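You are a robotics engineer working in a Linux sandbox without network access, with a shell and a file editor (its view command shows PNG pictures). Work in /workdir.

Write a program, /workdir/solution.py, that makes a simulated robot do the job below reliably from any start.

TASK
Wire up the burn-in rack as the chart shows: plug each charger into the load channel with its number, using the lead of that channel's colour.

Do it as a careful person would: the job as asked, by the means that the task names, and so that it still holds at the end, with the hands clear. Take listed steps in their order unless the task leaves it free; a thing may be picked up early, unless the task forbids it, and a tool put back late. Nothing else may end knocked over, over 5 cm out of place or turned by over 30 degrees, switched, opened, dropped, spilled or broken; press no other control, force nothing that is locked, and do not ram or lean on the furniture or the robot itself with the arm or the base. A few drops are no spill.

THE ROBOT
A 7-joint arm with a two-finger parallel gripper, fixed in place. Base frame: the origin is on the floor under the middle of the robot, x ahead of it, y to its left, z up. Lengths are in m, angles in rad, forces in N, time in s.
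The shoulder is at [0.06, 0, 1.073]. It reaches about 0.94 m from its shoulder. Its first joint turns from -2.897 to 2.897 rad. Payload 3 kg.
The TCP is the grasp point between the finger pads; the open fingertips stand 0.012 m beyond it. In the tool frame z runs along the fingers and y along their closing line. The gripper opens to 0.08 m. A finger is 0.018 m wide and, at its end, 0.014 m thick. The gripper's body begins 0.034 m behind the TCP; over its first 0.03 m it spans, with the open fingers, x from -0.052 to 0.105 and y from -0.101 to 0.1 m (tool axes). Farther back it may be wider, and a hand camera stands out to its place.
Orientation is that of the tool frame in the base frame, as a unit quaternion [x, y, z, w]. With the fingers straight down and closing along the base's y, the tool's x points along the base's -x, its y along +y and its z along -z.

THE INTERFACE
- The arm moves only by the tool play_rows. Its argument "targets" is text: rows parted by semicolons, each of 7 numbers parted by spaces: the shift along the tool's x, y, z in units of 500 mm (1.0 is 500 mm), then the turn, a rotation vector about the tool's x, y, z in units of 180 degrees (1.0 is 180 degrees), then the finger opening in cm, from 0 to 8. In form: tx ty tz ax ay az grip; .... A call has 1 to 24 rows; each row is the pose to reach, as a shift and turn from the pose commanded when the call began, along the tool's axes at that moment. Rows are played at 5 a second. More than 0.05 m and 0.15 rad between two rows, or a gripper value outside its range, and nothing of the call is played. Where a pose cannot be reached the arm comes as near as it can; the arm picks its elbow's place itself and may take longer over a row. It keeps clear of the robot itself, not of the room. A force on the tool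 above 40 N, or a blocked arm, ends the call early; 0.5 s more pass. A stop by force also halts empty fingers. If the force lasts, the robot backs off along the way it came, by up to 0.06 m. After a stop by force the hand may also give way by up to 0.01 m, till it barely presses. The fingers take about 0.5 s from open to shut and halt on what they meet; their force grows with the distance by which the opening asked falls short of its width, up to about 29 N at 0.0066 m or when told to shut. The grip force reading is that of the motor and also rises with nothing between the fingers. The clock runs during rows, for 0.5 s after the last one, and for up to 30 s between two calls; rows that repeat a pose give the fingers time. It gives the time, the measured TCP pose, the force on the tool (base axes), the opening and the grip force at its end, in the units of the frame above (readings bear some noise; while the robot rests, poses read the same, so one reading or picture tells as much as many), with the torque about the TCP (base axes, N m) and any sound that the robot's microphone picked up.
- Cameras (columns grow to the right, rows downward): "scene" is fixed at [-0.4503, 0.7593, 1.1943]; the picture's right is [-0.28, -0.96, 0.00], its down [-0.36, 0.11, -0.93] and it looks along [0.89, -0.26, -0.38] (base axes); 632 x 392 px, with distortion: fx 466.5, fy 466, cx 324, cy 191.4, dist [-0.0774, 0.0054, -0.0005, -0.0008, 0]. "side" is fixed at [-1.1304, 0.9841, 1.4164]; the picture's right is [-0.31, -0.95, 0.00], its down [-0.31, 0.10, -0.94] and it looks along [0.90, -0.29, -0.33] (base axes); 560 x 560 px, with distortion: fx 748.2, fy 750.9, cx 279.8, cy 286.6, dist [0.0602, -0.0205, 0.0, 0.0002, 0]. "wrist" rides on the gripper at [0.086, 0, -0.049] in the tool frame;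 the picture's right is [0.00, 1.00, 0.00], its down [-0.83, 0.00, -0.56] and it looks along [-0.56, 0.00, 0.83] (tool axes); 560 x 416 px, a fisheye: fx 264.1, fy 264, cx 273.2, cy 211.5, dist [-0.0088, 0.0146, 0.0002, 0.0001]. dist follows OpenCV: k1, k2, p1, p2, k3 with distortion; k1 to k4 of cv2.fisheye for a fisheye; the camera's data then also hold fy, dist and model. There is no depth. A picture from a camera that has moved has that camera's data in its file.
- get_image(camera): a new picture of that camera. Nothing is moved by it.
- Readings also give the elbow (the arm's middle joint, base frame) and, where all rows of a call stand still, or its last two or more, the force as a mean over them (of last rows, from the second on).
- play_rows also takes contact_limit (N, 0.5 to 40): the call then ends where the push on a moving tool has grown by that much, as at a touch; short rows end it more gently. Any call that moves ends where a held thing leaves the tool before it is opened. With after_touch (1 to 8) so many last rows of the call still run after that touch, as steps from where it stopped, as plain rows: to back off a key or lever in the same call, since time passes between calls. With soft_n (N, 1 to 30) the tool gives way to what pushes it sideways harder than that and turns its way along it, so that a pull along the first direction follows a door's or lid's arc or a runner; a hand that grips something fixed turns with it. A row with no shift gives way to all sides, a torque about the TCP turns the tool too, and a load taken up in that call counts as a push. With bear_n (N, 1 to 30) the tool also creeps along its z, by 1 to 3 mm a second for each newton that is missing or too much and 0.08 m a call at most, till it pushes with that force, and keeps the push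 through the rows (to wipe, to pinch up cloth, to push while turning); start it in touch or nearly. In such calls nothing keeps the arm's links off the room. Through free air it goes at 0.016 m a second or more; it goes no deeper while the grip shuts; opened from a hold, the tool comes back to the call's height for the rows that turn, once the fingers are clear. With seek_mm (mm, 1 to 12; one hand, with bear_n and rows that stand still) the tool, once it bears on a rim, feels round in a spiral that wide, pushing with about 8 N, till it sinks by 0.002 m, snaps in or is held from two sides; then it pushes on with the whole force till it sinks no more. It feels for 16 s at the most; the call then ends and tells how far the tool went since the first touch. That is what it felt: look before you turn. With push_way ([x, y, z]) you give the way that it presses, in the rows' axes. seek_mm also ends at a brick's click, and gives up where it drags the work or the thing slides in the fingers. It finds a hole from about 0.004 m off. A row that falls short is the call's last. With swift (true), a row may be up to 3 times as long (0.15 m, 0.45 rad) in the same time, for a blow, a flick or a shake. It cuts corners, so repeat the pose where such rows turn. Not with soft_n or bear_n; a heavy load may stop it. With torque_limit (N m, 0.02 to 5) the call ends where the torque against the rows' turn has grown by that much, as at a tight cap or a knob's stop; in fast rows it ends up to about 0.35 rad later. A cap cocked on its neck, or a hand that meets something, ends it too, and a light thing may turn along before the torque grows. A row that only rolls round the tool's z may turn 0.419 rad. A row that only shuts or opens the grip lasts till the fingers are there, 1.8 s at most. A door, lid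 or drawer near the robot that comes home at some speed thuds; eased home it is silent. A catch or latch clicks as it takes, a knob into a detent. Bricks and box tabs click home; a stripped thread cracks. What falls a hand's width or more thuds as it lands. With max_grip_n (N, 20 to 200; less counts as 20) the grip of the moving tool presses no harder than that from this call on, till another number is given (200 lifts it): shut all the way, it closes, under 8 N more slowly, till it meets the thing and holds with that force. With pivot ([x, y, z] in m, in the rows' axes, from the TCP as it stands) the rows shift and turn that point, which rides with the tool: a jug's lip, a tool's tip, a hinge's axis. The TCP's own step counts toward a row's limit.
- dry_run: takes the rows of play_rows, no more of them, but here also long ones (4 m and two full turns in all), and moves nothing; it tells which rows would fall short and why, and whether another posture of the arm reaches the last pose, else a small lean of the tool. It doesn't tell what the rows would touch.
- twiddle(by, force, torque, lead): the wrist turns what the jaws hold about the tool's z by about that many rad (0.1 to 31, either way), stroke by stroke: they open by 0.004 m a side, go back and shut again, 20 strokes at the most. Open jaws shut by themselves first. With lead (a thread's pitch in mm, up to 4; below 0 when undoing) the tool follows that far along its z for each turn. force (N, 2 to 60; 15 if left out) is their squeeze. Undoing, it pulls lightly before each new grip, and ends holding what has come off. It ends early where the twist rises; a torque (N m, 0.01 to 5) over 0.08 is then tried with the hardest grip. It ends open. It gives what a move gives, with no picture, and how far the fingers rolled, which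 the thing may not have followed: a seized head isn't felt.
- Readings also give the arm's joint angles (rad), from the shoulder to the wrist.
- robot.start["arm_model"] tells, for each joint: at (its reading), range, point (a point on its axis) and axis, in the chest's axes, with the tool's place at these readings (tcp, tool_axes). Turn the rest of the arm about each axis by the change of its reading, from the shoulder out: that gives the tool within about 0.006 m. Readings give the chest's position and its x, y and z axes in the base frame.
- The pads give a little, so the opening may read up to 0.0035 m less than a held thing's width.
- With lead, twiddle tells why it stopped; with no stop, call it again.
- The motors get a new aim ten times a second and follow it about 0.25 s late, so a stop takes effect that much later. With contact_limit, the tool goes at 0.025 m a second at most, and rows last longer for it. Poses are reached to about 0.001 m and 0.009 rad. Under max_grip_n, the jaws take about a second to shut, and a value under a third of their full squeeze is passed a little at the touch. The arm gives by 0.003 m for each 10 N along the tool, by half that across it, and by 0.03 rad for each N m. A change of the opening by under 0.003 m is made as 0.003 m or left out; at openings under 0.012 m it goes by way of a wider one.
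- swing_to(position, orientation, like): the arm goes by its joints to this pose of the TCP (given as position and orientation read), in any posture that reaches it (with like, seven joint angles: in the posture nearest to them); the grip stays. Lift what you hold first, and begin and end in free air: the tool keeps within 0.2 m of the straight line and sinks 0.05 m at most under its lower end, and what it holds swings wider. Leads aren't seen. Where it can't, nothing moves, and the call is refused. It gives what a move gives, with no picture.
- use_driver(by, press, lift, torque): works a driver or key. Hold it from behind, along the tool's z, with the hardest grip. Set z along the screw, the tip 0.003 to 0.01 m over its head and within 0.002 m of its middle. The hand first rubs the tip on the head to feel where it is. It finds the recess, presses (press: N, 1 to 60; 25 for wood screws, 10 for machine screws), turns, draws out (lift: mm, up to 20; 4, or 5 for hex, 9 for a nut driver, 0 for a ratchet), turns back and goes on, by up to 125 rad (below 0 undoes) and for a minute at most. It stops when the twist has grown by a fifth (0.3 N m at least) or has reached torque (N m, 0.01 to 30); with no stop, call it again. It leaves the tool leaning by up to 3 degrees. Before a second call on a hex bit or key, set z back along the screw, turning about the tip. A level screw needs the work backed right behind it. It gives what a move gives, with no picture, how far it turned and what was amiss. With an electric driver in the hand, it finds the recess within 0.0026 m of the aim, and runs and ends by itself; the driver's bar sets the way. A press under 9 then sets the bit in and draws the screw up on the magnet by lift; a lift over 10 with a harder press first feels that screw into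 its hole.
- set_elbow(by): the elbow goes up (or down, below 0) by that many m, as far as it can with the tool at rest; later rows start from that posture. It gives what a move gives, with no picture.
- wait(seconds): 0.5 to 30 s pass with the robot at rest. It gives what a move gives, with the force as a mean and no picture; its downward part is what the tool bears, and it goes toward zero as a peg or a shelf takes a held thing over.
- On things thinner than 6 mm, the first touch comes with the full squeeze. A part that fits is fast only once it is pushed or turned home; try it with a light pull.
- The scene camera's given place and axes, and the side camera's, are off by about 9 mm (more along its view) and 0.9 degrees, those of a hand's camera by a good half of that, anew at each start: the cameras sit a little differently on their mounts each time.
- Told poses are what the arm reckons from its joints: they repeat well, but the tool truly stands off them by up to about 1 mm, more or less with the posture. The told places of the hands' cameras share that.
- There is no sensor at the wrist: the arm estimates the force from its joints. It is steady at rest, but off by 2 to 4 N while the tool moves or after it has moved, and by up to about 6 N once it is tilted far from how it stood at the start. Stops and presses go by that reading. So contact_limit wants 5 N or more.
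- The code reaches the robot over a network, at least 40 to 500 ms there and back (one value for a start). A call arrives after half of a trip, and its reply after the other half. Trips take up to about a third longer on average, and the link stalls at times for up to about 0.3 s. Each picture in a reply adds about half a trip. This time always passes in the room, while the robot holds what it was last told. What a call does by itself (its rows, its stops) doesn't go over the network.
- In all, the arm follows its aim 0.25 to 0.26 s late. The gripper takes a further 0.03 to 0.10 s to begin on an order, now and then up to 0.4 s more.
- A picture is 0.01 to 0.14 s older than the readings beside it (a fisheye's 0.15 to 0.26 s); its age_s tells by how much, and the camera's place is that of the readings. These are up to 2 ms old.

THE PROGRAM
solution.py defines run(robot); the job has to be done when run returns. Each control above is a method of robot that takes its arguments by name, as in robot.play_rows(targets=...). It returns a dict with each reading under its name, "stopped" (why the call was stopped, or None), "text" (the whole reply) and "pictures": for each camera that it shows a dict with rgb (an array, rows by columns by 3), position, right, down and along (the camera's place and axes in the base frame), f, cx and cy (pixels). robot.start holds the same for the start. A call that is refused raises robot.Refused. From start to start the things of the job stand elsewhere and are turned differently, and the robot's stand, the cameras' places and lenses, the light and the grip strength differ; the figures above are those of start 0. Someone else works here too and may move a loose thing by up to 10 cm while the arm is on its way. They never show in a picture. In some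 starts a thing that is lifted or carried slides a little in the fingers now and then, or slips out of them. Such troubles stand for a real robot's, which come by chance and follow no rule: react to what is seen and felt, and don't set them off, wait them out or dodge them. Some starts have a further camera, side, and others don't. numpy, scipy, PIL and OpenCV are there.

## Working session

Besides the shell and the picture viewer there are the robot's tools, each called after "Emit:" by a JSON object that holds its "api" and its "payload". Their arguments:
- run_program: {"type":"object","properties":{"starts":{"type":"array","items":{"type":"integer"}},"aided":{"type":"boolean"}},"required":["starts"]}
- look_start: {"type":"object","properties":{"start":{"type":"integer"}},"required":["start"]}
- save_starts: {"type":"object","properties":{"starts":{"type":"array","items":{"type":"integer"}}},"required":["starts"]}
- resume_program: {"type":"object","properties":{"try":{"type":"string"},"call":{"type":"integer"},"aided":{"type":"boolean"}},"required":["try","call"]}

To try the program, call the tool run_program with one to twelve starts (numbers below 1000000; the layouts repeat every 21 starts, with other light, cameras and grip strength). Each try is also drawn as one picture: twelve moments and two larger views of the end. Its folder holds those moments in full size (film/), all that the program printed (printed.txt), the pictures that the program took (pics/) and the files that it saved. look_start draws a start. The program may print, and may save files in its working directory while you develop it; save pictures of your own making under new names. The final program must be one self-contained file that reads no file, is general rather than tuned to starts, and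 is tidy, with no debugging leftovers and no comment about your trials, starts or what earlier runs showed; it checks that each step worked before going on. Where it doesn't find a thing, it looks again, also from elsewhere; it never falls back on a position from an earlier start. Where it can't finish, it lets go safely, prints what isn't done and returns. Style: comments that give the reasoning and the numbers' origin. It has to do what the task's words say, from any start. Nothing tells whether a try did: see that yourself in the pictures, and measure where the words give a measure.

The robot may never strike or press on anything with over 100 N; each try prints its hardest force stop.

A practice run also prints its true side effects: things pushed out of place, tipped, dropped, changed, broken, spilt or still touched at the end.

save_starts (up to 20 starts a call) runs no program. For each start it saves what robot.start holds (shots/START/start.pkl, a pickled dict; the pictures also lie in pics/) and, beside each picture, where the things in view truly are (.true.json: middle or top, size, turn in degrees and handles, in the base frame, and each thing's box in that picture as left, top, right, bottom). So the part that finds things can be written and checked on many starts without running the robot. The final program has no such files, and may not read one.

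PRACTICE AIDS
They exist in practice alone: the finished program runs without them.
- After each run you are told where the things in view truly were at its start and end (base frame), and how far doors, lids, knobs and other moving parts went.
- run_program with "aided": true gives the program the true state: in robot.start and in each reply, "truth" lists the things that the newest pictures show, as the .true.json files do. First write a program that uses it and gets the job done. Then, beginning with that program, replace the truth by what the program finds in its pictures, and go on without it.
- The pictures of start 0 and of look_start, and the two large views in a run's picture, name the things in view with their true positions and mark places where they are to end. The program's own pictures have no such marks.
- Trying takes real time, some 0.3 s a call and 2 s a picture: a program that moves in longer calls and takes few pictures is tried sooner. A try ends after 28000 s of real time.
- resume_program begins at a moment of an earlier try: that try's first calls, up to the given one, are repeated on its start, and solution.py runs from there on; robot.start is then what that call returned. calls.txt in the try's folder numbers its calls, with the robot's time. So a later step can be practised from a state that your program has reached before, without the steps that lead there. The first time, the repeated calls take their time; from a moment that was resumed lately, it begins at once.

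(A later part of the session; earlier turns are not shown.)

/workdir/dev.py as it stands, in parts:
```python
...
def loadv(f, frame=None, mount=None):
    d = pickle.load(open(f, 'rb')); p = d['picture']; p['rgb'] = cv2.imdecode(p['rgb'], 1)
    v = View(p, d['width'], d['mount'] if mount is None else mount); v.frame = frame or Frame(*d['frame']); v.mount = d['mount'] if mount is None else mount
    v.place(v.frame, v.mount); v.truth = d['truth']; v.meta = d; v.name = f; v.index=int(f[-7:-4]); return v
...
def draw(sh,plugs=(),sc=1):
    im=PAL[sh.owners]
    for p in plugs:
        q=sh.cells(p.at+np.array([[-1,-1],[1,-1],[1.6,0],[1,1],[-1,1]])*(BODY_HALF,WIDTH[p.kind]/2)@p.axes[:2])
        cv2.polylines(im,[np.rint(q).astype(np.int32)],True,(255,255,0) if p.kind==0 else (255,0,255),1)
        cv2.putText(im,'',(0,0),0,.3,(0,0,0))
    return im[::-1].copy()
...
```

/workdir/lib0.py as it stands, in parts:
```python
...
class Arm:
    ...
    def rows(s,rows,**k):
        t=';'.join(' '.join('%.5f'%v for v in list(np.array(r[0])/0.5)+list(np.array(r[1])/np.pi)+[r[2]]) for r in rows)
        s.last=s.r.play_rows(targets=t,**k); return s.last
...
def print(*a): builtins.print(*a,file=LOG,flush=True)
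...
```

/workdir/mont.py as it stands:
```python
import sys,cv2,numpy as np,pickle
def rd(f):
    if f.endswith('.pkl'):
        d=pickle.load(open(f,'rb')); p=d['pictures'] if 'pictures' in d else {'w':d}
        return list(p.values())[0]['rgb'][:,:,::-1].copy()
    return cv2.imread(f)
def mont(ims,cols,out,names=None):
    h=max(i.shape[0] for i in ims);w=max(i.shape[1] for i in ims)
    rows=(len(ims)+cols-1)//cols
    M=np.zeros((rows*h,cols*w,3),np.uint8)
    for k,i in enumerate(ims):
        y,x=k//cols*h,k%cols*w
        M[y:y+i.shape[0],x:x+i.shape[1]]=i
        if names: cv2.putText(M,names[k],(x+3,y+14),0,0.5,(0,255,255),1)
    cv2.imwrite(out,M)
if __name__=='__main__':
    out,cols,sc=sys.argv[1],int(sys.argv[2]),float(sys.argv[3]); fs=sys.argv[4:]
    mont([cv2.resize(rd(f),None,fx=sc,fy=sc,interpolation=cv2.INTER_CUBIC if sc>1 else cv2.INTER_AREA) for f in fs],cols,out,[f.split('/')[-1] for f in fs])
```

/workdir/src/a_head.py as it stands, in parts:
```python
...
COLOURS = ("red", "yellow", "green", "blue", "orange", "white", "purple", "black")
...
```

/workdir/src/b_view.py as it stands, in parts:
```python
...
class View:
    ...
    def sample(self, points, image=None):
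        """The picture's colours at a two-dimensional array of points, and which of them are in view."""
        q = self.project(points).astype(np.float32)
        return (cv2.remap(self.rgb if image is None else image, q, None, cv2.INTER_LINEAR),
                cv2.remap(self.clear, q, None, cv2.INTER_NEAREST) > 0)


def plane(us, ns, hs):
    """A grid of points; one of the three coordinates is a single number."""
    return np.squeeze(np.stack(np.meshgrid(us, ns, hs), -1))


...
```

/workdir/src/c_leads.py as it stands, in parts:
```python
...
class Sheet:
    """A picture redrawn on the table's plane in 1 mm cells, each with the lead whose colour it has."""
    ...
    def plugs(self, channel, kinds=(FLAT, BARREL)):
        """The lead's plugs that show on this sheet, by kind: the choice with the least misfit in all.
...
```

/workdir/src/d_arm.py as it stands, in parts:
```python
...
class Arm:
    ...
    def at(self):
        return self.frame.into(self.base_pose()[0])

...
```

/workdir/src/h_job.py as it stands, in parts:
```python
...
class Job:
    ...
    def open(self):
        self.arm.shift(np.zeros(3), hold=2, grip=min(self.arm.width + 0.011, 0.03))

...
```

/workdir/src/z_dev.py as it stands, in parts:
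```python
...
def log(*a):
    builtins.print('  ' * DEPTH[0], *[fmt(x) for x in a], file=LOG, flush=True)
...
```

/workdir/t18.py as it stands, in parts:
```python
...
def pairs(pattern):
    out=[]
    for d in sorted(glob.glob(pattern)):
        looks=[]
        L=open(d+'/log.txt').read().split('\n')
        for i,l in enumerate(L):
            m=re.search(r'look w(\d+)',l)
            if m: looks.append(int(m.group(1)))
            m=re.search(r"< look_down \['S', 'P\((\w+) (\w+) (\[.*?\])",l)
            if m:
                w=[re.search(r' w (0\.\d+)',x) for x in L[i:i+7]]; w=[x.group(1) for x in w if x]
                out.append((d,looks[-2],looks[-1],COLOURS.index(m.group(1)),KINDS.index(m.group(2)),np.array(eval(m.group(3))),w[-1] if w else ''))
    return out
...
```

View /workdir/v/a.png

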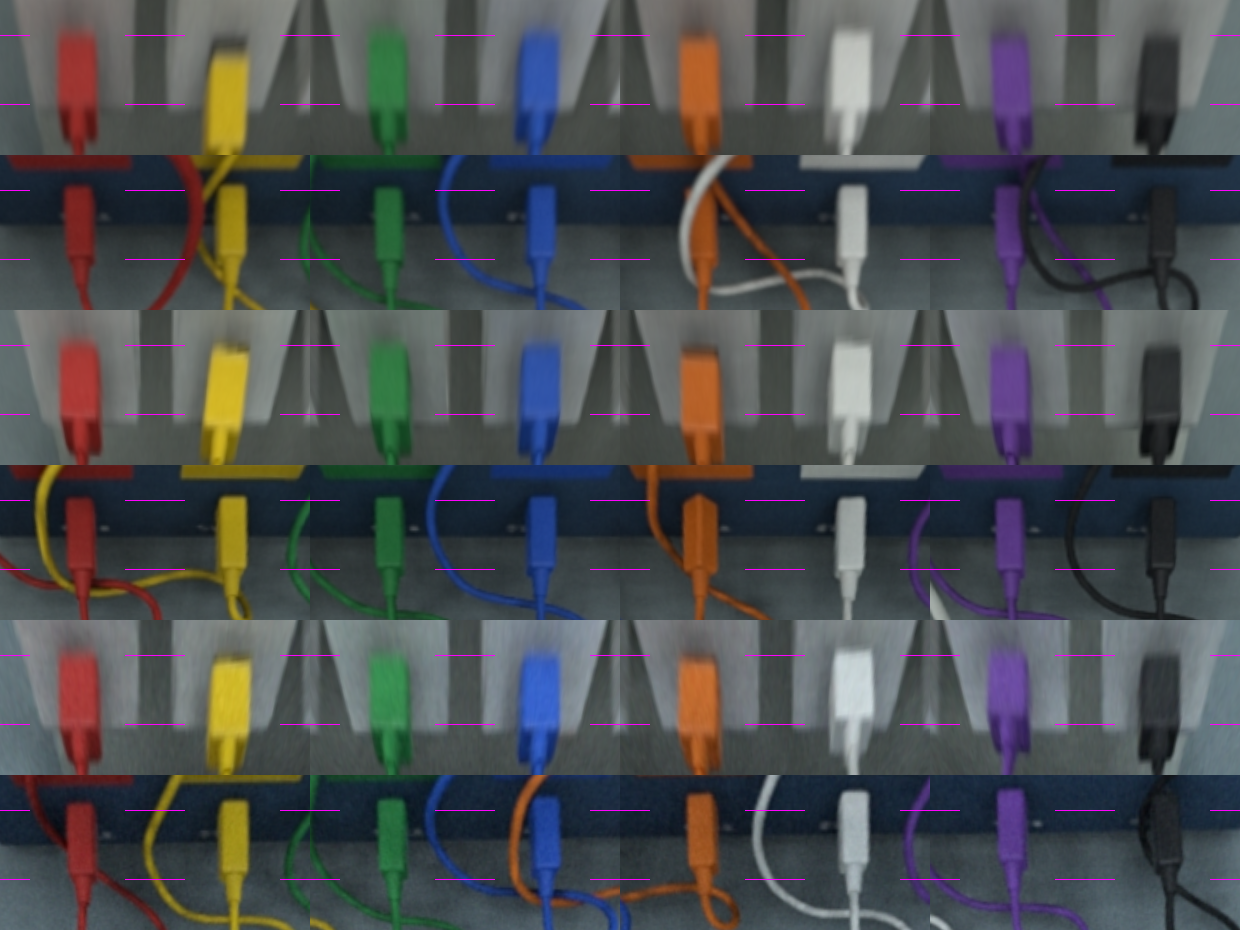

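```bash
cd /workdir; sed -n "/> push_home 7 1/,/< push_home/p" runs/022_start27/log.txt | cut -c1-215; grep -h -o "stopped in row 24: the force on the tool changed.*" runs/022_start27/log.txt | head -2; cat > t22.py <<'E'
import re,glob,sys,numpy as np
# per push: what it took
out={}
for d in sorted(glob.glob(sys.argv[1])):
    L=open(d+'/log.txt').read().split('\n'); row=[]
    for i,l in enumerate(L):
        m=re.search(r'> push_home (\d) (\d)',l)
        if not m: continue
        j=i+1; s=''
        while j<len(L) and 'push_home' not in L[j]:
            x=L[j]
            c='p' if 'contact_limit' in x else 's' if 'seek_mm' in x else 'r' if 'bear_n' in x else ''
            s+=c.upper() if 'snap' in x else c
            j+=1
        row.append('%s%s:%s'%(m.group(1),'fb'[int(m.group(2))],s))
        out.setdefault((m.group(2),s),0); out[m.group(2),s]+=1
    print(d[-8:],' '.join(r for r in row if not r.endswith(':P')))
print(sorted(out.items()))
E
python3 t22.py 'runs/022*'
```

```text
       > push_home 7 1 
         #305 t574 7 at [217.4, -31.6, 38.9] miss 0.6 h-0.00 t0.07 q7 0.81 F [-1.1, -0.6, -0.6] w 0.0101 
         #306 t575 3 at [217.5, -31.6, 38.9] miss 0.6 h-0.00 t0.07 q7 0.81 F [-0.9, -0.5, -0.6] w 0.0101 
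         #307 t580 24 at [218.0, -23.1, 40.1] miss 10.5 h-0.01 t0.06 q7 0.80 F [-0.2, -4.9, 3.9] w 0.0101 {'contact_limit': 24} stopped in row 18: the force on the tool changed by as much as was asked; the commanded
         #308 t580 2 at [218.1, -23.2, 39.8] miss 0.3 h-0.01 t0.08 q7 0.80 F [0.6, -5.7, 3.3] w 0.0101 
         #309 t581 2 at [218.1, -23.3, 39.8] miss 1.9 h-0.01 t0.08 q7 0.81 F [1.1, 1.5, 2.5] w 0.0101 
         #310 t598 6 at [218.8, -22.2, 40.9] miss 1.7 h0.03 t0.02 q7 0.72 F [0.1, -10.4, 0.7] w 0.0101 {'seek_mm': 4, 'bear_n': 24} the tool went since the first touch: [0.0016, 0.0002, 0.0011]
         #311 t600 2 at [218.8, -22.1, 40.9] miss 2.1 h0.03 t0.02 q7 0.72 F [-5.1, -3.9, 1.0] w 0.0101 
         #312 t600 2 at [218.9, -22.2, 40.8] miss 1.9 h0.03 t0.03 q7 0.73 F [-4.9, 3.5, -0.6] w 0.0101 
         #313 t608 6 at [217.8, -20.8, 40.8] miss 1.8 h-0.01 t0.02 q7 0.78 F [-1.5, -10.3, 1.4] w 0.0101 {'seek_mm': 8, 'bear_n': 24} the tool went since the first touch: [0.0001, 0.0016, 0.0] stopped in row 6: it s
         #314 t610 5 at [218.3, -20.5, 39.5] miss 0.9 h-0.00 t0.06 q7 0.79 F [1.9, -23.4, 5.0] w 0.0101 {'bear_n': 24}
         #315 t611 5 at [218.4, -20.5, 37.7] miss 1.5 h0.00 t0.13 q7 0.84 F [1.9, -24.8, 3.0] w 0.0101 {'bear_n': 24}
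         #316 t613 5 at [218.2, -19.5, 36.7] miss 2.9 h-0.01 t0.21 q7 0.92 F [3.6, -21.9, 1.6] w 0.0101 {'bear_n': 24}
         #317 t615 6 at [218.2, -18.2, 41.4] miss 2.6 h0.00 t0.04 q7 0.76 F [4.4, -21.4, 3.6] w 0.0101 {'bear_n': 24}
         #318 t616 2 at [218.1, -18.4, 41.3] miss 5.6 h0.00 t0.04 q7 0.77 F [4.4, -4.5, 0.5] w 0.0101 
         #319 t617 3 at [218.1, -18.4, 41.3] miss 0.0 h0.00 t0.04 q7 0.77 F [-0.9, -1.6, 0.1] w 0.021 
         #320 t618 3 at [215.0, -21.6, 40.1] miss 2.1 h0.01 t0.09 q7 0.81 F [-2.3, -0.6, 0.9] w 0.021 
         #321 t620 3 at [217.2, -22.0, 39.3] miss 0.6 h-0.00 t0.10 q7 0.82 F [-1.3, -1.1, 0.0] w 0.021 
         #322 t621 3 at [217.6, -22.3, 39.2] miss 0.5 h-0.00 t0.10 q7 0.82 F [0.2, -2.2, -0.0] w 0.0101 
         #323 t624 24 at [217.7, -22.2, 39.5] miss 11.9 h-0.00 t0.10 q7 0.81 F [1.4, -6.8, 3.5] w 0.0101 {'contact_limit': 24} stopped in row 15: the force on the tool changed by as much as was asked; the commanded 
         #324 t626 5 at [218.3, -21.8, 37.7] miss 1.2 h0.00 t0.15 q7 0.85 F [1.8, -22.4, 4.7] w 0.0101 {'bear_n': 24}
         #325 t628 5 at [218.0, -21.0, 36.0] miss 2.3 h-0.00 t0.22 q7 0.92 F [4.2, -23.5, 2.3] w 0.0101 {'bear_n': 24}
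         #326 t629 5 at [218.6, -19.3, 34.9] miss 4.3 h-0.00 t0.29 q7 0.99 F [3.4, -21.8, 1.5] w 0.0101 {'bear_n': 24}
         #327 t631 7 at [218.4, -16.7, 41.6] miss 5.1 h0.00 t0.05 q7 0.77 F [7.4, -22.2, 7.7] w 0.0101 {'bear_n': 24} heard: snap
         #328 t632 2 at [218.3, -17.1, 41.6] miss 5.7 h-0.00 t0.05 q7 0.78 F [5.0, -2.3, 1.7] w 0.0101 
         #329 t634 3 at [218.4, -17.2, 41.6] miss 0.1 h-0.00 t0.05 q7 0.78 F [-0.8, -2.5, 1.4] w 0.021 
         #330 t635 3 at [216.0, -18.2, 101.6] miss 2.6 h0.01 t0.06 q7 0.73 F [-1.0, -0.1, 0.2] w 0.021 
       < push_home True
stopped in row 24: the force on the tool changed by as much as was asked; the commanded pose now lies on the row's line, as far along as the tool got
stopped in row 24: the force on the tool changed by as much as was asked; the commanded pose now lies on the row's line, as far along as the tool got
_start21 5f:pS 5b:psrrrrrprrrR 4b:pS 1b:pS
_start22 4b:psrrrR 7f:pss 5b:pS 0f:psrrrrrr 2b:pS 1b:pS
_start23 3b:pS 0b:psR 5b:pS
_start24 2b:psrR
_start25 5f:psrrrrR 5b:psrrrR 6b:psrrrR 1f:pS
_start26 7b:psrrrR 5f:pS 3b:pS
_start27 0f:pS 0b:pS 4b:psrrrrR 7b:pssrrrrprrrR 5b:pS 6b:pS
_start28 5b:pS 2b:pS
_start29 5b:pss 5b:pS 2b:pS
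_start30 7b:pS 1b:pS 5f:pss 5f:pssrrrrR 5b:pS 6f:psrrrrrr
_start31 1f:pS 1b:pS 0b:pS 3f:pS 3b:pS 2f:pS 5f:pS 6f:psR
_start32 0f:pS 1b:pS 2b:pS 4b:psrrrrrprrrR 5f:pS 6b:pS 7b:pss 5b:pS
[(('0', 'P'), 90), (('0', 'pS'), 10), (('0', 'psR'), 1), (('0', 'psrrrrR'), 1), (('0', 'psrrrrrr'), 2), (('0', 'pss'), 2), (('0', 'pssrrrrR'), 1), (('1', 'P'), 61), (('1', 'pS'), 25), (('1', 'psR'), 1), (('1', 'psrR'), 1), (('1', 'psrrrR'), 4), (('1', 'psrrrrR'), 1), (('1', 'psrrrrrprrrR'), 2), (('1', 'pss'), 2), (('1', 'pssrrrrprrrR'), 1)]
```

```bash
cd /workdir; cat > t23.py <<'E'
import re,glob,sys,numpy as np
R=[]
for d in sorted(glob.glob(sys.argv[1])):
    L=open(d+'/log.txt').read().split('\n'); P=None
    for i,l in enumerate(L):
        m=re.search(r'< take P\((\w+) (\w+) (\[.*?\]) h(\S+) p(\S+) r(\S+) m(\S+)\)',l)
        if m: P=m
        if '> unplug' in l: P=None
        m=re.search(r'> push_home (\d) (\d)',l)
        if not m or not P: continue
        j=i+1; rows=[]; s=''
        while j<len(L) and 'push_home' not in L[j]:
            x=L[j]; q=re.search(r"at (\[.*?\]) miss \S+ h(\S+) t(\S+) q7 \S+ F (\[.*?\]) w (\S+)",x)
            c='p' if 'contact_limit' in x else 's' if 'seek_mm' in x else 'r' if 'bear_n' in x else ''
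            s+=c.upper() if 'snap' in x else c
            if q: rows.append((np.array(eval(q.group(1))),c,float(q.group(5)),float(q.group(3))))
            j+=1
        k=[n for n,r in enumerate(rows) if r[1]=='p'][0]; e=[n for n,r in enumerate(rows) if r[1] in ('p','s')]; e=e[1] if len(s)>1 and len(e)>1 else e[0]
        dl=rows[e][0]-rows[k-1][0]
        R.append((int(m.group(2)),d[-2:],P.group(1),eval(P.group(3))[2]*1000,float(P.group(5)),float(P.group(6)),rows[k][2]*1000,dl[0],dl[2],rows[k][0][1]-rows[k-1][0][1],s))
for kind in (0,1):
    A=np.array([r[3:10] for r in R if r[0]==kind]); ok=np.array([r[10]=='P' for r in R if r[0]==kind])
    print(kind,'h pitch roll w du dh dn'); print(' ok  ',A[ok].mean(0).round(3),A[ok].std(0).round(3)); print(' fail',A[~ok].mean(0).round(3),A[~ok].std(0).round(3)); print(' corr dh~h,pitch',np.corrcoef(A.T)[5,:2].round(2), np.linalg.lstsq(np.c_[np.ones(len(A)),A[:,0]-5,A[:,1]],A[:,5],rcond=None)[0].round(2))
if len(sys.argv)>2:
  for r in sorted(R,key=lambda r:(r[0],r[4])):
    if r[10]!='P': print(r[0],r[1],r[2][:3],'h%.1f p%.2f r%.2f w%.1f du%.1f dh%.1f dn%.0f'%r[3:10],r[10])
E
python3 t23.py 'runs/022*' v
```

```text
0 h pitch roll w du dh dn
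 ok   [ 4.3800e+00 -1.2000e-02  0.0000e+00  1.5123e+01 -2.2400e-01 -2.0000e-01
  1.3687e+01] [1.229 0.039 0.    0.137 0.576 0.686 0.769]
 fail [ 4.106e+00 -3.100e-02  0.000e+00  1.510e+01  2.820e-01  6.000e-03
  7.747e+00] [0.626 0.066 0.    0.133 0.695 3.435 2.982]
 corr dh~h,pitch [0.09 0.35] [ 0.18  0.21 12.82]
1 h pitch roll w du dh dn
 ok   [ 5.774 -0.023  0.069 10.556  0.11  -0.185 13.205] [0.963 0.05  0.166 1.161 0.668 0.863 1.13 ]
 fail [ 6.551 -0.059  0.148 10.305  0.203  0.362  8.873] [1.163 0.079 0.167 0.86  0.818 2.682 3.825]
 corr dh~h,pitch [0.13 0.17] [-0.18  0.5   9.31]
0 30 whi h6.0 p-0.19 r0.00 w15.1 du-0.8 dh-3.5 dn7 pssrrrrR
0 30 whi h4.3 p-0.09 r0.00 w15.1 du-0.3 dh-1.3 dn10 pss
0 25 whi h4.5 p-0.08 r0.00 w15.2 du0.1 dh-2.1 dn10 psrrrrR
0 26 whi h4.6 p-0.08 r0.00 w14.9 du0.3 dh-0.8 dn12 pS
0 32 whi h3.7 p-0.08 r0.00 w15.1 du0.8 dh-0.8 dn6 pS
0 21 whi h4.7 p-0.07 r0.00 w15.1 du-1.0 dh0.5 dn12 pS
0 31 whi h3.5 p-0.07 r0.00 w15.2 du1.1 dh-1.5 dn5 pS
0 31 gre h3.5 p-0.05 r0.00 w15.2 du0.2 dh-2.3 dn4 pS
0 30 pur h4.6 p-0.03 r0.00 w14.8 du-0.2 dh7.6 dn12 psrrrrrr
0 25 yel h4.0 p-0.01 r0.00 w15.2 du0.5 dh0.7 dn5 pS
0 31 blu h3.7 p0.00 r0.00 w15.2 du0.6 dh-0.1 dn6 pS
0 32 red h3.9 p0.01 r0.00 w15.1 du0.7 dh0.9 dn6 pS
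0 31 yel h4.2 p0.02 r0.00 w15.2 du0.2 dh1.4 dn6 pS
0 22 red h3.8 p0.03 r0.00 w14.8 du0.4 dh-7.5 dn10 psrrrrrr
0 31 pur h3.5 p0.03 r0.00 w15.2 du1.9 dh0.7 dn4 psR
0 27 red h3.5 p0.04 r0.00 w15.1 du-0.5 dh0.8 dn11 pS
0 22 bla h3.8 p0.10 r0.00 w15.2 du0.8 dh7.4 dn4 pss
1 29 whi h10.0 p-0.32 r0.08 w10.3 du0.4 dh1.1 dn7 pss
1 28 whi h7.6 p-0.22 r-0.07 w10.2 du-0.4 dh2.3 dn11 pS
1 24 gre h7.5 p-0.19 r-0.07 w10.3 du0.0 dh1.1 dn10 psrR
1 32 yel h8.5 p-0.15 r0.30 w10.1 du0.8 dh2.0 dn11 pS
1 22 ora h7.5 p-0.12 r0.10 w10.0 du-0.5 dh-3.1 dn6 psrrrR
1 31 blu h7.1 p-0.12 r0.04 w10.3 du2.2 dh-1.1 dn14 pS
1 25 whi h6.8 p-0.11 r0.32 w10.0 du0.5 dh-1.3 dn8 psrrrR
1 28 gre h8.0 p-0.11 r0.24 w10.2 du0.4 dh0.8 dn10 pS
1 23 blu h7.2 p-0.10 r-0.19 w10.2 du-0.6 dh-1.4 dn13 pS
1 29 whi h6.6 p-0.10 r-0.04 w10.2 du-0.7 dh1.4 dn9 pS
1 22 gre h6.5 p-0.09 r0.06 w10.0 du0.0 dh-1.5 dn10 pS
1 32 whi h5.7 p-0.09 r0.27 w13.8 du0.5 dh-2.4 dn12 pS
1 21 whi h6.1 p-0.08 r0.28 w10.1 du-1.1 dh-5.9 dn6 psrrrrrprrrR
1 23 whi h5.8 p-0.08 r-0.04 w10.1 du0.3 dh0.0 dn12 pS
1 31 red h6.9 p-0.08 r0.12 w10.3 du0.9 dh-1.5 dn12 pS
1 22 whi h6.0 p-0.07 r0.06 w10.0 du1.0 dh1.9 dn8 pS
1 32 gre h4.9 p-0.07 r-0.06 w9.9 du0.3 dh-1.1 dn12 pS
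1 27 whi h4.8 p-0.06 r0.06 w10.1 du2.6 dh0.9 dn16 pS
1 30 whi h5.7 p-0.06 r-0.03 w10.1 du-1.0 dh2.8 dn10 pS
1 27 pur h4.9 p-0.05 r0.03 w10.1 du0.6 dh0.1 dn16 pS
1 21 ora h8.6 p-0.04 r0.33 w10.1 du-0.5 dh3.7 dn11 pS
1 25 pur h7.2 p-0.04 r0.34 w10.0 du0.6 dh-4.2 dn4 psrrrR
1 27 ora h6.4 p-0.04 r0.25 w10.1 du1.0 dh-1.3 dn9 psrrrrR
1 29 gre h5.1 p-0.04 r-0.02 w10.3 du-0.2 dh1.4 dn11 pS
1 26 blu h7.3 p-0.03 r0.37 w13.9 du0.0 dh2.4 dn9 pS
1 27 red h6.0 p-0.00 r0.25 w10.4 du0.6 dh-6.3 dn6 pS
1 30 bla h5.2 p0.00 r0.09 w10.1 du-0.6 dh-4.2 dn3 pS
1 30 yel h6.7 p0.00 r0.45 w10.1 du-0.7 dh0.4 dn14 pS
1 23 red h7.2 p0.01 r0.05 w10.2 du-0.6 dh2.8 dn11 psR
1 32 ora h4.8 p0.01 r0.06 w9.9 du0.3 dh1.1 dn11 psrrrrrprrrR
1 32 pur h5.4 p0.01 r0.21 w9.9 du1.0 dh2.6 dn5 pS
1 21 yel h6.2 p0.02 r0.09 w10.1 du-1.0 dh2.7 dn6 pS
1 27 bla h6.0 p0.03 r0.38 w10.1 du1.3 dh2.0 dn8 pssrrrrprrrR
1 22 yel h6.7 p0.04 r0.19 w10.0 du0.0 dh3.2 dn3 pS
1 26 bla h6.4 p0.04 r0.57 w9.6 du0.0 dh3.9 dn0 psrrrR
1 31 yel h7.7 p0.04 r0.21 w10.1 du0.5 dh4.2 dn4 pS
1 32 bla h5.4 p0.08 r0.20 w10.1 du-0.4 dh3.9 dn2 pss
numpy/lib/_function_base_impl.py:3065: RuntimeWarning: invalid value encountered in divide
  c /= stddev[:, None]
numpy/lib/_function_base_impl.py:3066: RuntimeWarning: invalid value encountered in divide
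  c /= stddev[None, :]
```

```bash
cd /workdir; cat > why.py <<'E'
# why.py 'run glob' 'pattern' [max]: the last picture before each trouble that matches, rectified and classified
exec(open('dev.py').read())
import re
ims=[]
for d in sorted(glob.glob(sys.argv[1])):
    L=open(d+'/log.txt').read().split('\n'); w=None; at=None; name=''
    for i,l in enumerate(L):
        m=re.search(r'look w(\d+)',l)
        if m: w=int(m.group(1))
        m=re.search(r"< look_for \['S', 'P\((\w+) (\w+) (\[.*?\]) (.*?)\)",l)
        if m: at=np.array(eval(m.group(3))); name=m.group(1)+' '+m.group(2)+' '+m.group(4)
        if re.search(sys.argv[2],l) and at is not None:
            v=loadv(f'{d}/w{w:03d}.pkl'); G=plane(at[0]+np.arange(-0.11,0.11,0.0007),at[1]+np.arange(0.09,-0.09,-0.0007),0.005)
            im=v.sample(G)[0][:,:,::-1].copy()
            cv2.putText(im,'%s w%d L%d %.3f %.3f'%(d[-2:],w,i+1,at[0],at[1]),(2,12),0,.42,(0,255,255),1); cv2.putText(im,name,(2,26),0,.42,(0,255,255),1); cv2.circle(im,(157,128),2,(255,0,255),-1)
            ims.append(im)
print(len(ims)); mont(ims[:int(sys.argv[3]) if len(sys.argv)>3 else 20],4,'v/a.png')
E
python3 why.py 'runs/022*' "TROUBLE.*(can't be gripped|didn't get down)"
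```

```text
19
```

View /workdir/v/a.png

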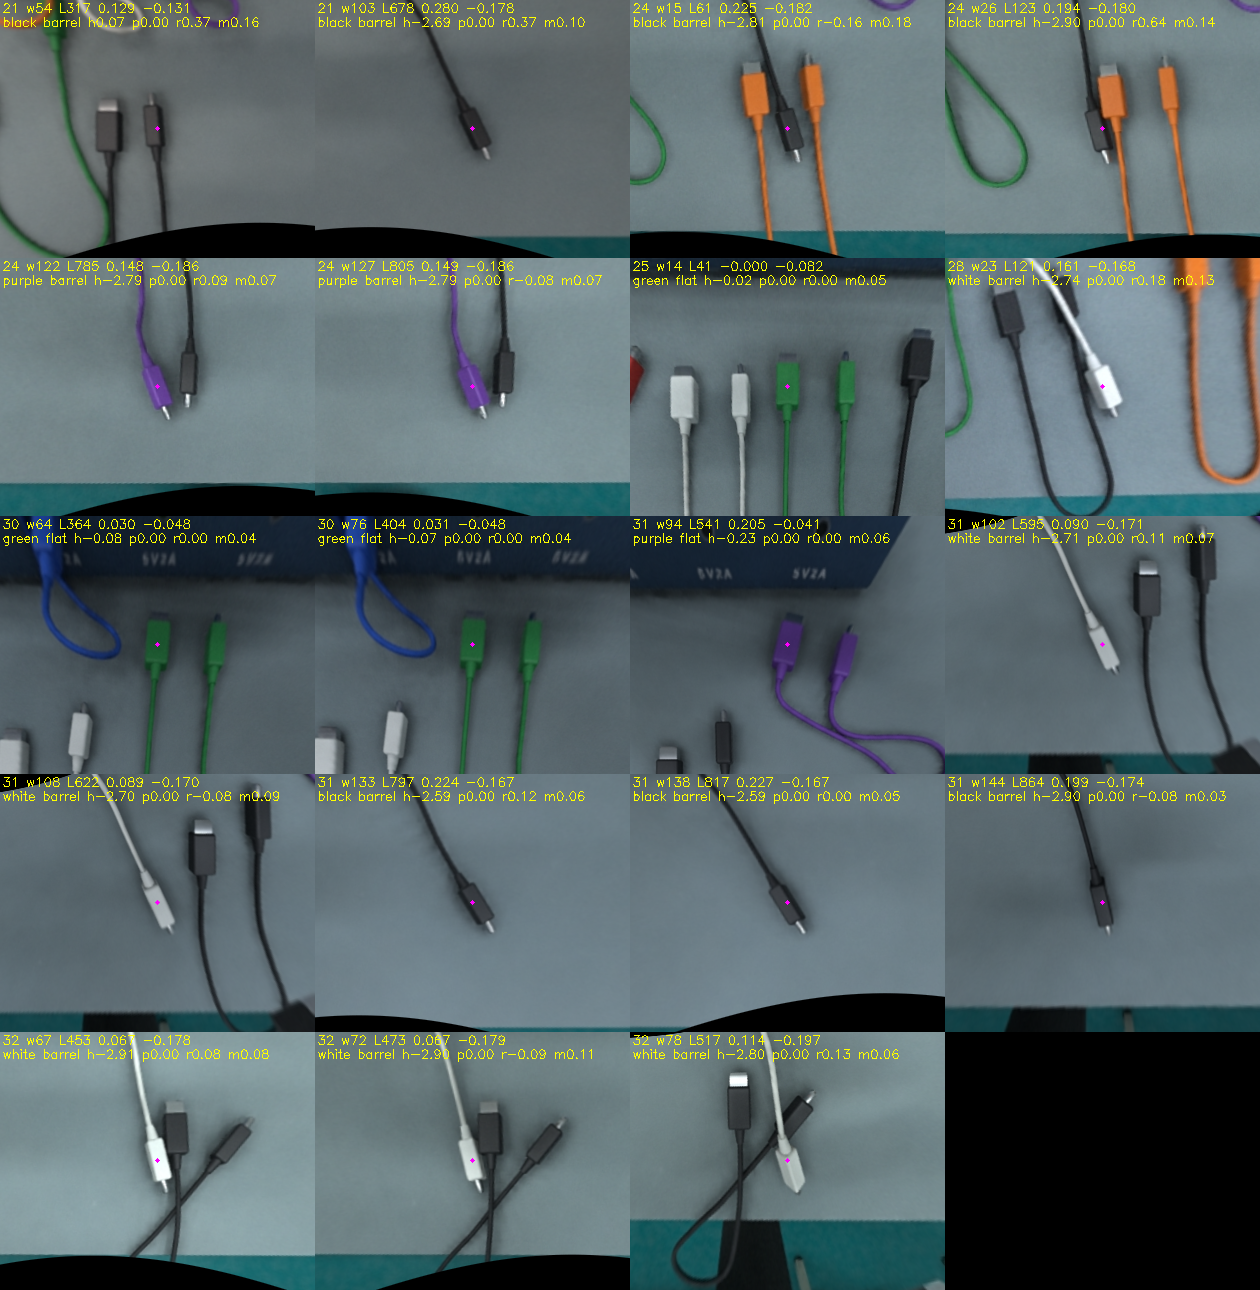

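```bash
cd /workdir; sed -n 36,42p runs/022_start25/log.txt | cut -c1-260; echo; sed -n 340,365p runs/022_start30/log.txt | cut -c1-150; echo; sed -n 590,595p runs/022_start31/log.txt | cut -c1-230; sed -n 859,864p runs/022_start31/log.txt | cut -c1-230;  echo; sed -n 692,707p runs/022_start24/log.txt | cut -c1-330
```

```text
     #29 t39 6 at [-0.1, -85.9, 84.8] miss 0.5 h-0.02 t0.10 q7 0.61 F [-0.6, -0.2, 0.3] w 0.03 
     look w014 [-0.0003, -0.0858, 0.0849] t 39.2
     > shut_on G([0.0, -0.0861, 0.0138] h-0.02 t0.10 o0.0280 f0.0010 c0.00) [0.0145, 0.016] 
       #31 t41 3 at [0.1, -85.6, 27.5] miss 0.6 h-0.01 t0.10 q7 0.67 F [-0.0, 0.1, 0.6] w 0.027 
       #32 t43 8 at [0.2, -85.9, 22.5] miss 8.7 h-0.01 t0.10 q7 0.67 F [-1.1, 0.6, 0.5] w 0.027 {'contact_limit': 12} stopped in row 7: the force on the tool changed by as much as was asked; the commanded pose now lies on the row's line, as far along as the to
     ! TROUBLE shut_on the fingers didn't get down
 > let_go 

     > look_for 2 0 [0.0307, -0.0483, 0.0045] 
       #237 t484 12 at [-39.9, -61.3, 150.4] miss 1.5 h-0.00 t-0.00 q7 0.21 F [-3.1, 1.5, -0.2] w 0.0302 
       look w057 [-0.0394, -0.061, 0.1503] t 483.6
     < look_for ['S', 'P(green flat [0.0307, -0.0482, 0.0045] h-0.08 p0.00 r0.00 m0.04)']
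     #239 t486 6 at [29.6, -53.4, 85.6] miss 0.9 h-0.08 t0.20 q7 0.07 F [-1.1, 0.7, -0.9] w 0.0302 
     look w058 [0.0301, -0.0531, 0.0856] t 486.2
     > look_for 2 0 [0.0307, -0.0482, 0.0045] 
       #241 t489 6 at [-40.1, -60.0, 150.2] miss 0.8 h-0.00 t-0.01 q7 0.21 F [-1.2, -1.3, -0.8] w 0.0302 
       look w059 [-0.0396, -0.0597, 0.15] t 488.6
     < look_for ['S', 'P(green flat [0.0304, -0.0481, 0.0045] h-0.08 p0.00 r0.00 m0.05)']
     #243 t491 6 at [29.1, -53.1, 85.1] miss 0.9 h-0.08 t0.20 q7 0.08 F [-1.1, -1.2, -1.4] w 0.0302 
     look w060 [0.0297, -0.0529, 0.0851] t 491.1
     > look_for 2 0 [0.0304, -0.0481, 0.0045] 
       #245 t494 6 at [-39.6, -61.1, 149.8] miss 1.2 h0.00 t0.00 q7 0.21 F [-1.9, 0.7, 0.0] w 0.0302 
       look w061 [-0.0394, -0.0609, 0.1502] t 493.6
     < look_for ['S', 'P(green flat [0.0303, -0.0485, 0.0045] h-0.08 p0.00 r0.00 m0.05)']
     #247 t496 6 at [29.5, -53.7, 84.8] miss 0.5 h-0.08 t0.20 q7 0.08 F [-1.2, -0.4, -2.2] w 0.0302 
     look w062 [0.0297, -0.0533, 0.0846] t 496.2
     > look_for 2 0 [0.0303, -0.0485, 0.0045] 
       #249 t498 6 at [-39.8, -60.4, 149.8] miss 0.5 h-0.00 t-0.00 q7 0.21 F [-1.7, -0.6, -0.6] w 0.0302 
       look w063 [-0.0394, -0.0599, 0.1499] t 498.5
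     < look_for ['S', 'P(green flat [0.0305, -0.0479, 0.0045] h-0.08 p0.00 r0.00 m0.04)']
     #251 t501 6 at [29.4, -53.1, 84.7] miss 0.8 h-0.09 t0.20 q7 0.08 F [-2.0, 0.6, -1.0] w 0.0302 
     look w064 [0.0297, -0.053, 0.0848] t 501.1
   ! TROUBLE take its flat plug can't be gripped
 > let_go 

         #406 t925 9 at [88.3, -167.3, 84.6] miss 0.8 h3.57 t0.10 q7 -3.64 F [1.8, -1.5, -1.7] w 0.0302 
         look w102 [0.0884, -0.1672, 0.0848] t 925.3
         > shut_on G([0.0889, -0.1673, 0.013] h3.58 t0.00 o0.0235 f0.0010 c0.05) [0.009, 0.0155] 
           #408 t928 3 at [88.2, -167.0, 46.3] miss 19.3 h3.57 t0.04 q7 -3.65 F [2.8, -0.1, 0.0] w 0.0232  out of reach, approached as far as the arm can: row 2 (row 2: joint 3, 7 at its end (1 is at the shoulder); short by 0.019 
           #409 t930 18 at [87.3, -167.2, 40.5] miss 27.6 h3.57 t0.04 q7 -3.64 F [3.7, -1.1, -1.5] w 0.0232 {'contact_limit': 12} out of reach, approached as far as the arm can: row 5 (row 5: joint 3, 7 at its end (1 is at the sho
         ! TROUBLE shut_on the fingers didn't get down
         #590 t1342 6 at [197.8, -170.5, 84.9] miss 0.9 h3.20 t0.10 q7 -3.57 F [3.6, -1.5, -1.1] w 0.0302 
         look w144 [0.1981, -0.1704, 0.0848] t 1341.8
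         > shut_on G([0.1974, -0.1676, 0.0138] h3.37 t0.10 o0.0236 f0.0010 c0.04) [0.009, 0.0155] 
           #592 t1344 3 at [196.9, -167.5, 28.2] miss 0.6 h3.37 t0.10 q7 -3.64 F [3.5, -1.8, -0.4] w 0.0232 
           #593 t1346 9 at [195.9, -167.2, 21.0] miss 7.3 h3.37 t0.11 q7 -3.64 F [4.1, -2.3, 0.9] w 0.0232 {'contact_limit': 12} out of reach, approached as far as the arm can: row 6 (row 6: joint 3, 7 at its end (1 is at the shou
         ! TROUBLE shut_on the fingers didn't get down

       #465 t976 15 at [142.7, -84.2, 150.6] miss 2.1 h-0.00 t-0.00 q7 -0.20 F [0.2, -0.1, 0.3] w 0.0302 
       look w108 [0.1429, -0.084, 0.1506] t 976.5
     < look_for ['S', 'P(purple flat [0.0731, -0.1455, 0.0045] h2.33 p0.00 r0.00 m0.14)']
     #467 t983 23 at [76.2, -142.6, 84.3] miss 0.7 h2.33 t0.10 q7 -2.53 F [-0.7, -0.5, 0.0] w 0.0302 
     look w109 [0.0765, -0.1427, 0.0847] t 982.7
     > shut_on G([0.0762, -0.1427, 0.0166] h2.32 t0.10 o0.0280 f0.0038 c0.53) [0.0145, 0.016] 
       #469 t985 3 at [75.9, -142.4, 30.9] miss 0.5 h2.33 t0.10 q7 -2.67 F [-0.0, 0.3, -1.2] w 0.0272 
       #470 t988 9 at [76.1, -143.0, 16.9] miss 0.4 h2.32 t0.10 q7 -2.69 F [-0.7, -1.0, 1.6] w 0.0272 {'contact_limit': 12}
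       #471 t989 3 at [75.8, -142.2, 21.1] miss 4.3 h2.32 t0.10 q7 -2.67 F [0.1, -2.7, 6.8] w 0.0158  stops so far: 1, the hardest at 49 N stopped in row 1: the force on the tool passed its limit at 49 N (the readings are from after the stop); the commanded pose is now the measured one
   < take P(purple flat [0.0731, -0.1456, 0.0049] h2.32 p0.01 r0.00 m0.11)
   > plug_flat 6 
     #472 t994 21 at [77.5, -131.1, 358.2] miss 2.7 h-0.00 t0.09 q7 0.26 F [0.4, 0.4, -0.7] w 0.0013  stops so far: 1, the hardest at 49 N
   ! TROUBLE plug_flat the hand was stopped, or lost what it held
 > let_go 
   #473 t995 3 at [77.4, -131.1, 358.0] miss 0.2 h-0.00 t0.09 q7 0.25 F [0.4, -0.4, -1.2] w 0.0123  heard: thud, thud stops so far: 1, the hardest at 49 N
   #474 t997 3 at [76.8, -130.6, 418.0] miss 0.8 h-0.00 t0.09 q7 0.25 F [0.0, -1.2, 0.6] w 0.0123  stops so far: 1, the hardest at 49 N
```

```bash
cd /workdir; grep -c "out of reach" runs/022*/log.txt | tr '\n' ' '; cat > see.py <<'E'
# see.py run:idx ... : picture, and its sheet with the plugs found
exec(open('dev.py').read())
ims=[]
for a in sys.argv[2:]:
    s,w=a.split(':'); v=loadv(f'runs/{sys.argv[1]}_start{s}/w{int(w):03d}.pkl')
    sh=Sheet(v,v.at*(1,1,0)+(v.meta['at']-v.at)*(1,1,0),0.13); ps=[p for c in range(8) for p in sh.plugs(c).values()]
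    im=cv2.resize(v.rgb[::-1,::-1,::-1],None,fx=0.7,fy=0.7); d=draw(sh,ps); o=np.zeros((im.shape[0],262,3),np.uint8); o[:d.shape[0],:d.shape[1]]=d[:im.shape[0],:262]
    im=np.hstack([im,o]); cv2.putText(im,a,(2,12),0,.45,(0,255,255),1); ims.append(im)
    print(a,[(COLOURS[p.channel],p.kind,round(p.misfit,2)) for p in ps])
mont(ims,2,'v/a.png')
E
grep -n "look w\|> drag\|TROUBLE\|> lay_\|< drag\|> take" runs/022_start24/log.txt | sed -n '/> drag/,$p' | head -42 | cut -c1-130;  grep -n -B3 "TROUBLE pinch" runs/022_start2[12]/log.txt | grep -v '#' | cut -c1-150
```

```text
runs/022_start21/log.txt:0 runs/022_start22/log.txt:22 runs/022_start23/log.txt:7 runs/022_start24/log.txt:0 runs/022_start25/log.txt:0 runs/022_start26/log.txt:0 runs/022_start27/log.txt:0 runs/022_start28/log.txt:0 runs/022_start29/log.txt:0 runs/022_start30/log.txt:13 runs/022_start31/log.txt:5 runs/022_start32/log.txt:0 394:     > drag S P(green flat [0.047, -0.0879, 0.0045] h0.76 p0.00 r0.00 m0.11) 
397:         look w072 [0.0882, -0.1681, 0.0856] t 559.0
410:     < drag [0.027, -0.13, 0.005]
413:       look w073 [-0.0434, -0.0695, 0.1495] t 578.9
415:     > drag S P(green flat [0.0351, -0.1163, 0.0045] h-0.11 p0.00 r0.00 m0.26) 
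418:         look w074 [0.03, -0.1621, 0.0854] t 582.2
431:     < drag [0.0351, -0.16, 0.005]
434:       look w075 [-0.0331, -0.099, 0.1497] t 600.4
437:     look w076 [0.0359, -0.0932, 0.0846] t 603.7
456:       > take 2 1 [-0.093, -0.18, 0.0] 
459:           look w077 [-0.0233, -0.1202, 0.1485] t 636.4
463:         look w078 [-0.0902, -0.1524, 0.0847] t 644.9
487:   look w079 [-0.2999, -0.121, 0.1706] t 690.3
489:   look w080 [-0.0807, -0.1189, 0.1701] t 693.4
491:   look w081 [0.1398, -0.1198, 0.1687] t 696.7
493:   look w082 [0.3593, -0.1194, 0.1697] t 700.0
496:   > take 5 0 [-0.0808, -0.1169, 0.0045] 
499:       look w083 [-0.0104, -0.06, 0.1494] t 704.5
502:     look w084 [-0.0804, -0.1208, 0.0855] t 707.6
521:       > take 5 1 [0.093, -0.18, 0.0] 
524:           look w085 [0.0221, -0.1198, 0.1516] t 740.5
528:         look w086 [0.0777, -0.1692, 0.0842] t 749.2
547:   look w087 [0.3597, -0.1207, 0.1701] t 781.7
549:   look w088 [0.1396, -0.1208, 0.1701] t 785.1
551:   look w089 [-0.0805, -0.1204, 0.1705] t 788.4
553:   look w090 [-0.2999, -0.1199, 0.1696] t 791.5
556:   > take 4 0 [0.2016, -0.1583, 0.0045] 
559:       look w091 [0.1316, -0.0982, 0.1493] t 795.6
561:     > drag S P(orange flat [0.2017, -0.1578, 0.0045] h0.11 p0.00 r0.00 m0.06) 
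564:         look w092 [0.2077, -0.2156, 0.0842] t 798.7
577:     < drag [0.1517, -0.16, 0.005]
580:       look w093 [0.0825, -0.0994, 0.1502] t 816.1
582:     > drag S P(orange flat [0.1818, -0.1561, 0.0045] h-0.44 p0.00 r0.00 m0.06) 
585:         look w094 [0.1585, -0.2083, 0.0855] t 819.3
598:     < drag [0.1418, -0.16, 0.005]
601:       look w095 [0.0717, -0.0997, 0.1498] t 836.1
604:     look w096 [0.1695, -0.1546, 0.0851] t 839.3
623:       > take 4 1 [0.031, -0.18, 0.0] 
626:           look w097 [-0.0388, -0.12, 0.1508] t 871.9
630:         look w098 [0.0607, -0.1576, 0.0847] t 880.9
649:   look w099 [0.3599, -0.1199, 0.1703] t 913.5
651:   look w100 [0.1393, -0.121, 0.1701] t 916.7
runs/022_start21/log.txt-270-     < look_for ['S', 'P(black flat [0.0951, -0.1335, 0.0045] h-0.00 p0.00 r0.00 m0.05)']
runs/022_start21/log.txt-271-     > drag S P(black flat [0.0951, -0.1335, 0.0045] h-0.00 p0.00 r0.00 m0.05) 
runs/022_start21/log.txt-272-       > pinch S 7 - [0.0951, -0.1335, 0.0045] 
runs/022_start21/log.txt:273:       ! TROUBLE pinch there is no room to grip its cord
--
runs/022_start21/log.txt-294-     < look_for ['S', 'P(black flat [0.095, -0.1336, 0.0045] h-0.01 p0.00 r0.00 m0.05)']
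runs/022_start21/log.txt-295-     > drag S P(black flat [0.095, -0.1336, 0.0045] h-0.01 p0.00 r0.00 m0.05) 
runs/022_start21/log.txt-296-       > pinch S 7 - [0.095, -0.1336, 0.0045] 
runs/022_start21/log.txt:297:       ! TROUBLE pinch there is no room to grip its cord
--
runs/022_start22/log.txt-574- < scan {'[1, 0]': 'P(yellow flat [-0.3463, 0.0202, 0.0045] h-0.07 p0.00 r0.00 m0.02)', '[1, 1]': 'P(yellow barrel [-0.30
runs/022_start22/log.txt-575- > lay_anew 0 None 
runs/022_start22/log.txt-576-   > pinch S 0 - [-0.2086, 0.0459, 0.1874] 
runs/022_start22/log.txt:577:   ! TROUBLE pinch there is no room to grip its cord
--
runs/022_start22/log.txt-590- < scan {'[1, 0]': 'P(yellow flat [-0.346, 0.0204, 0.0045] h-0.07 p0.00 r0.00 m0.02)', '[1, 1]': 'P(yellow barrel [-0.305
runs/022_start22/log.txt-591- > lay_anew 0 None 
runs/022_start22/log.txt-592-   > pinch S 0 - [-0.22, 0.0286, 0.2451] 
runs/022_start22/log.txt:593:   ! TROUBLE pinch there is no room to grip its cord
--
runs/022_start22/log.txt-764-               < look_for ['S', 'P(yellow flat [0.0805, -0.1085, 0.0045] h2.38 p0.00 r0.00 m0.27)']
runs/022_start22/log.txt-765-               > drag S P(yellow flat [0.0805, -0.1085, 0.0045] h2.38 p0.00 r0.00 m0.27) 
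runs/022_start22/log.txt-766-                 > pinch S 1 - [0.0805, -0.1085, 0.0045] 
runs/022_start22/log.txt:767:                 ! TROUBLE pinch there is no room to grip its cord
```

```bash
cd /workdir; grep -n "look w" runs/022_start21/log.txt | awk -F: '$1>260 && $1<272'; grep -n "look w" runs/022_start22/log.txt | awk -F: '($1>560 && $1<577)||($1>755&&$1<767)'; python3 see.py 022 30:58 24:109 24:91 24:71 21:43 22:83 2>&1 | tail; grep -h "out of reach" runs/022_start{22,23,30}/log.txt | sed 's/F \[.*out of reach, approached as far as the arm can//' | cut -c1-200 | awk 'NR%3==1'
```

```text
261:   look w041 [-0.1095, -0.1201, 0.1698] t 397.5
263:   look w042 [-0.3301, -0.1201, 0.1695] t 400.9
269:       look w043 [0.0261, -0.075, 0.1503] t 405.2
567:   look w083 [-0.2062, 0.085, 0.1746] t 879.1
569:   look w084 [-0.2062, 0.085, 0.1746] t 880.6
571:   look w085 [-0.2048, 0.0851, 0.1746] t 882.1
573:   look w086 [-0.2033, 0.0851, 0.1744] t 883.6
761:                 look w120 [0.0724, -0.0599, 0.1498] t 1094.5
763:                 look w121 [-0.0689, -0.0601, 0.151] t 1097.1
30:58 [('green', 1, np.float64(0.09)), ('white', 0, np.float64(0.14)), ('white', 1, np.float64(0.11))]
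24:109 [('purple', 0, np.float64(0.13)), ('purple', 1, np.float64(0.15)), ('black', 1, np.float64(0.08))]
24:91 [('orange', 0, np.float64(0.07)), ('orange', 1, np.float64(0.06)), ('black', 1, np.float64(0.15))]
24:71 [('green', 0, np.float64(0.12)), ('green', 1, np.float64(0.09)), ('white', 0, np.float64(0.08)), ('white', 1, np.float64(0.09))]
21:43 [('green', 0, np.float64(0.05)), ('green', 1, np.float64(0.1)), ('black', 0, np.float64(0.05)), ('black', 1, np.float64(0.05))]
22:83 [('yellow', 1, np.float64(0.02))]
       #390 t866 5 at [-204.5, 84.6, 115.5] miss 5.2 h0.00 t0.30 q7 0.45 : row 2 (row 2: the arm is stretched; short by 0.0 m and 0.0 rad)
       #394 t872 3 at [-204.5, 83.3, 113.8] miss 10.0 h-0.00 t0.38 q7 0.56 : row 1 (row 1: joint 4 at its end (1 is at the shoulder); short by 0.017 m and 0.14 rad)
   #401 t881 9 at [-205.8, 84.9, 174.4] miss 240.3 h-0.00 t0.38 q7 0.53 : row 1 (row 1: joint 4 at its end (1 is at the shoulder); short by 0.034 m and 0.052 rad)
   #409 t888 9 at [-217.9, 66.8, 227.8] miss 233.8 h-0.00 t0.34 q7 0.53 : row 1 (row 1: joint 4 at its end (1 is at the shoulder); short by 0.013 m and 0.017 rad)
   #415 t892 17 at [-215.1, 66.3, 227.9] miss 563.8 h-0.00 t0.33 q7 0.52 : row 1 (row 1: joint 4 at its end (1 is at the shoulder); short by 0.036 m and 0.017 rad)
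   #423 t900 12 at [-238.3, 31.2, 263.6] miss 383.4 h-0.01 t0.25 q7 0.55 : row 1 (row 1: joint 4 at its end (1 is at the shoulder); short by 0.037 m and 0.017 rad)
         #429 t904 9 at [-244.7, 25.2, 253.0] miss 207.6 h-0.01 t0.23 q7 0.56 : row 1 (row 1: joint 4 at its end (1 is at the shoulder); short by 0.029 m and 0.052 rad)
           #433 t909 24 at [-260.3, 21.2, 226.5] miss 74.5 h-0.02 t0.24 q7 0.59 : row 1 (row 1: joint 4 at its end (1 is at the shoulder); short by 0.029 m and 0.035 rad)
       #304 t632 5 at [76.3, -120.2, 170.8] miss 101.0 h-0.01 t0.00 q7 1.21 : row 1 (row 1: joint 1 at its end (1 is at the shoulder); short by 0.034 m and 0.0 rad)
       #309 t636 24 at [74.8, -120.2, 169.7] miss 47.0 h-0.00 t0.01 q7 1.24 : row 2 (row 2: joint 1 at its end (1 is at the shoulder); short by 0.004 m and 0.0 rad)
   #353 t696 8 at [-173.3, -120.5, 169.7] miss 165.0 h-0.00 t-0.00 q7 1.56 : row 2 (row 2: joint 1 at its end (1 is at the shoulder); short by 0.019 m and 0.0 rad)
   #484 t1019 10 at [-161.6, -51.7, 149.9] miss 155.9 h0.00 t0.09 q7 1.46 : row 5 (row 5: joint 1 at its end (1 is at the shoulder); short by 0.04 m and 0.017 rad)
     #569 t1182 15 at [96.3, -128.9, 123.6] miss 38.7 h-1.31 t0.09 q7 2.08 : row 12 (row 12: joint 1, 7 at its end (1 is at the shoulder); short by 0.011 m and 0.017 rad)
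       #573 t1186 24 at [98.7, -129.1, 114.3] miss 89.1 h-1.30 t0.07 q7 2.07 : row 1 (row 1: joint 1, 7 at its end (1 is at the shoulder); short by 0.043 m and 0.017 rad)
```

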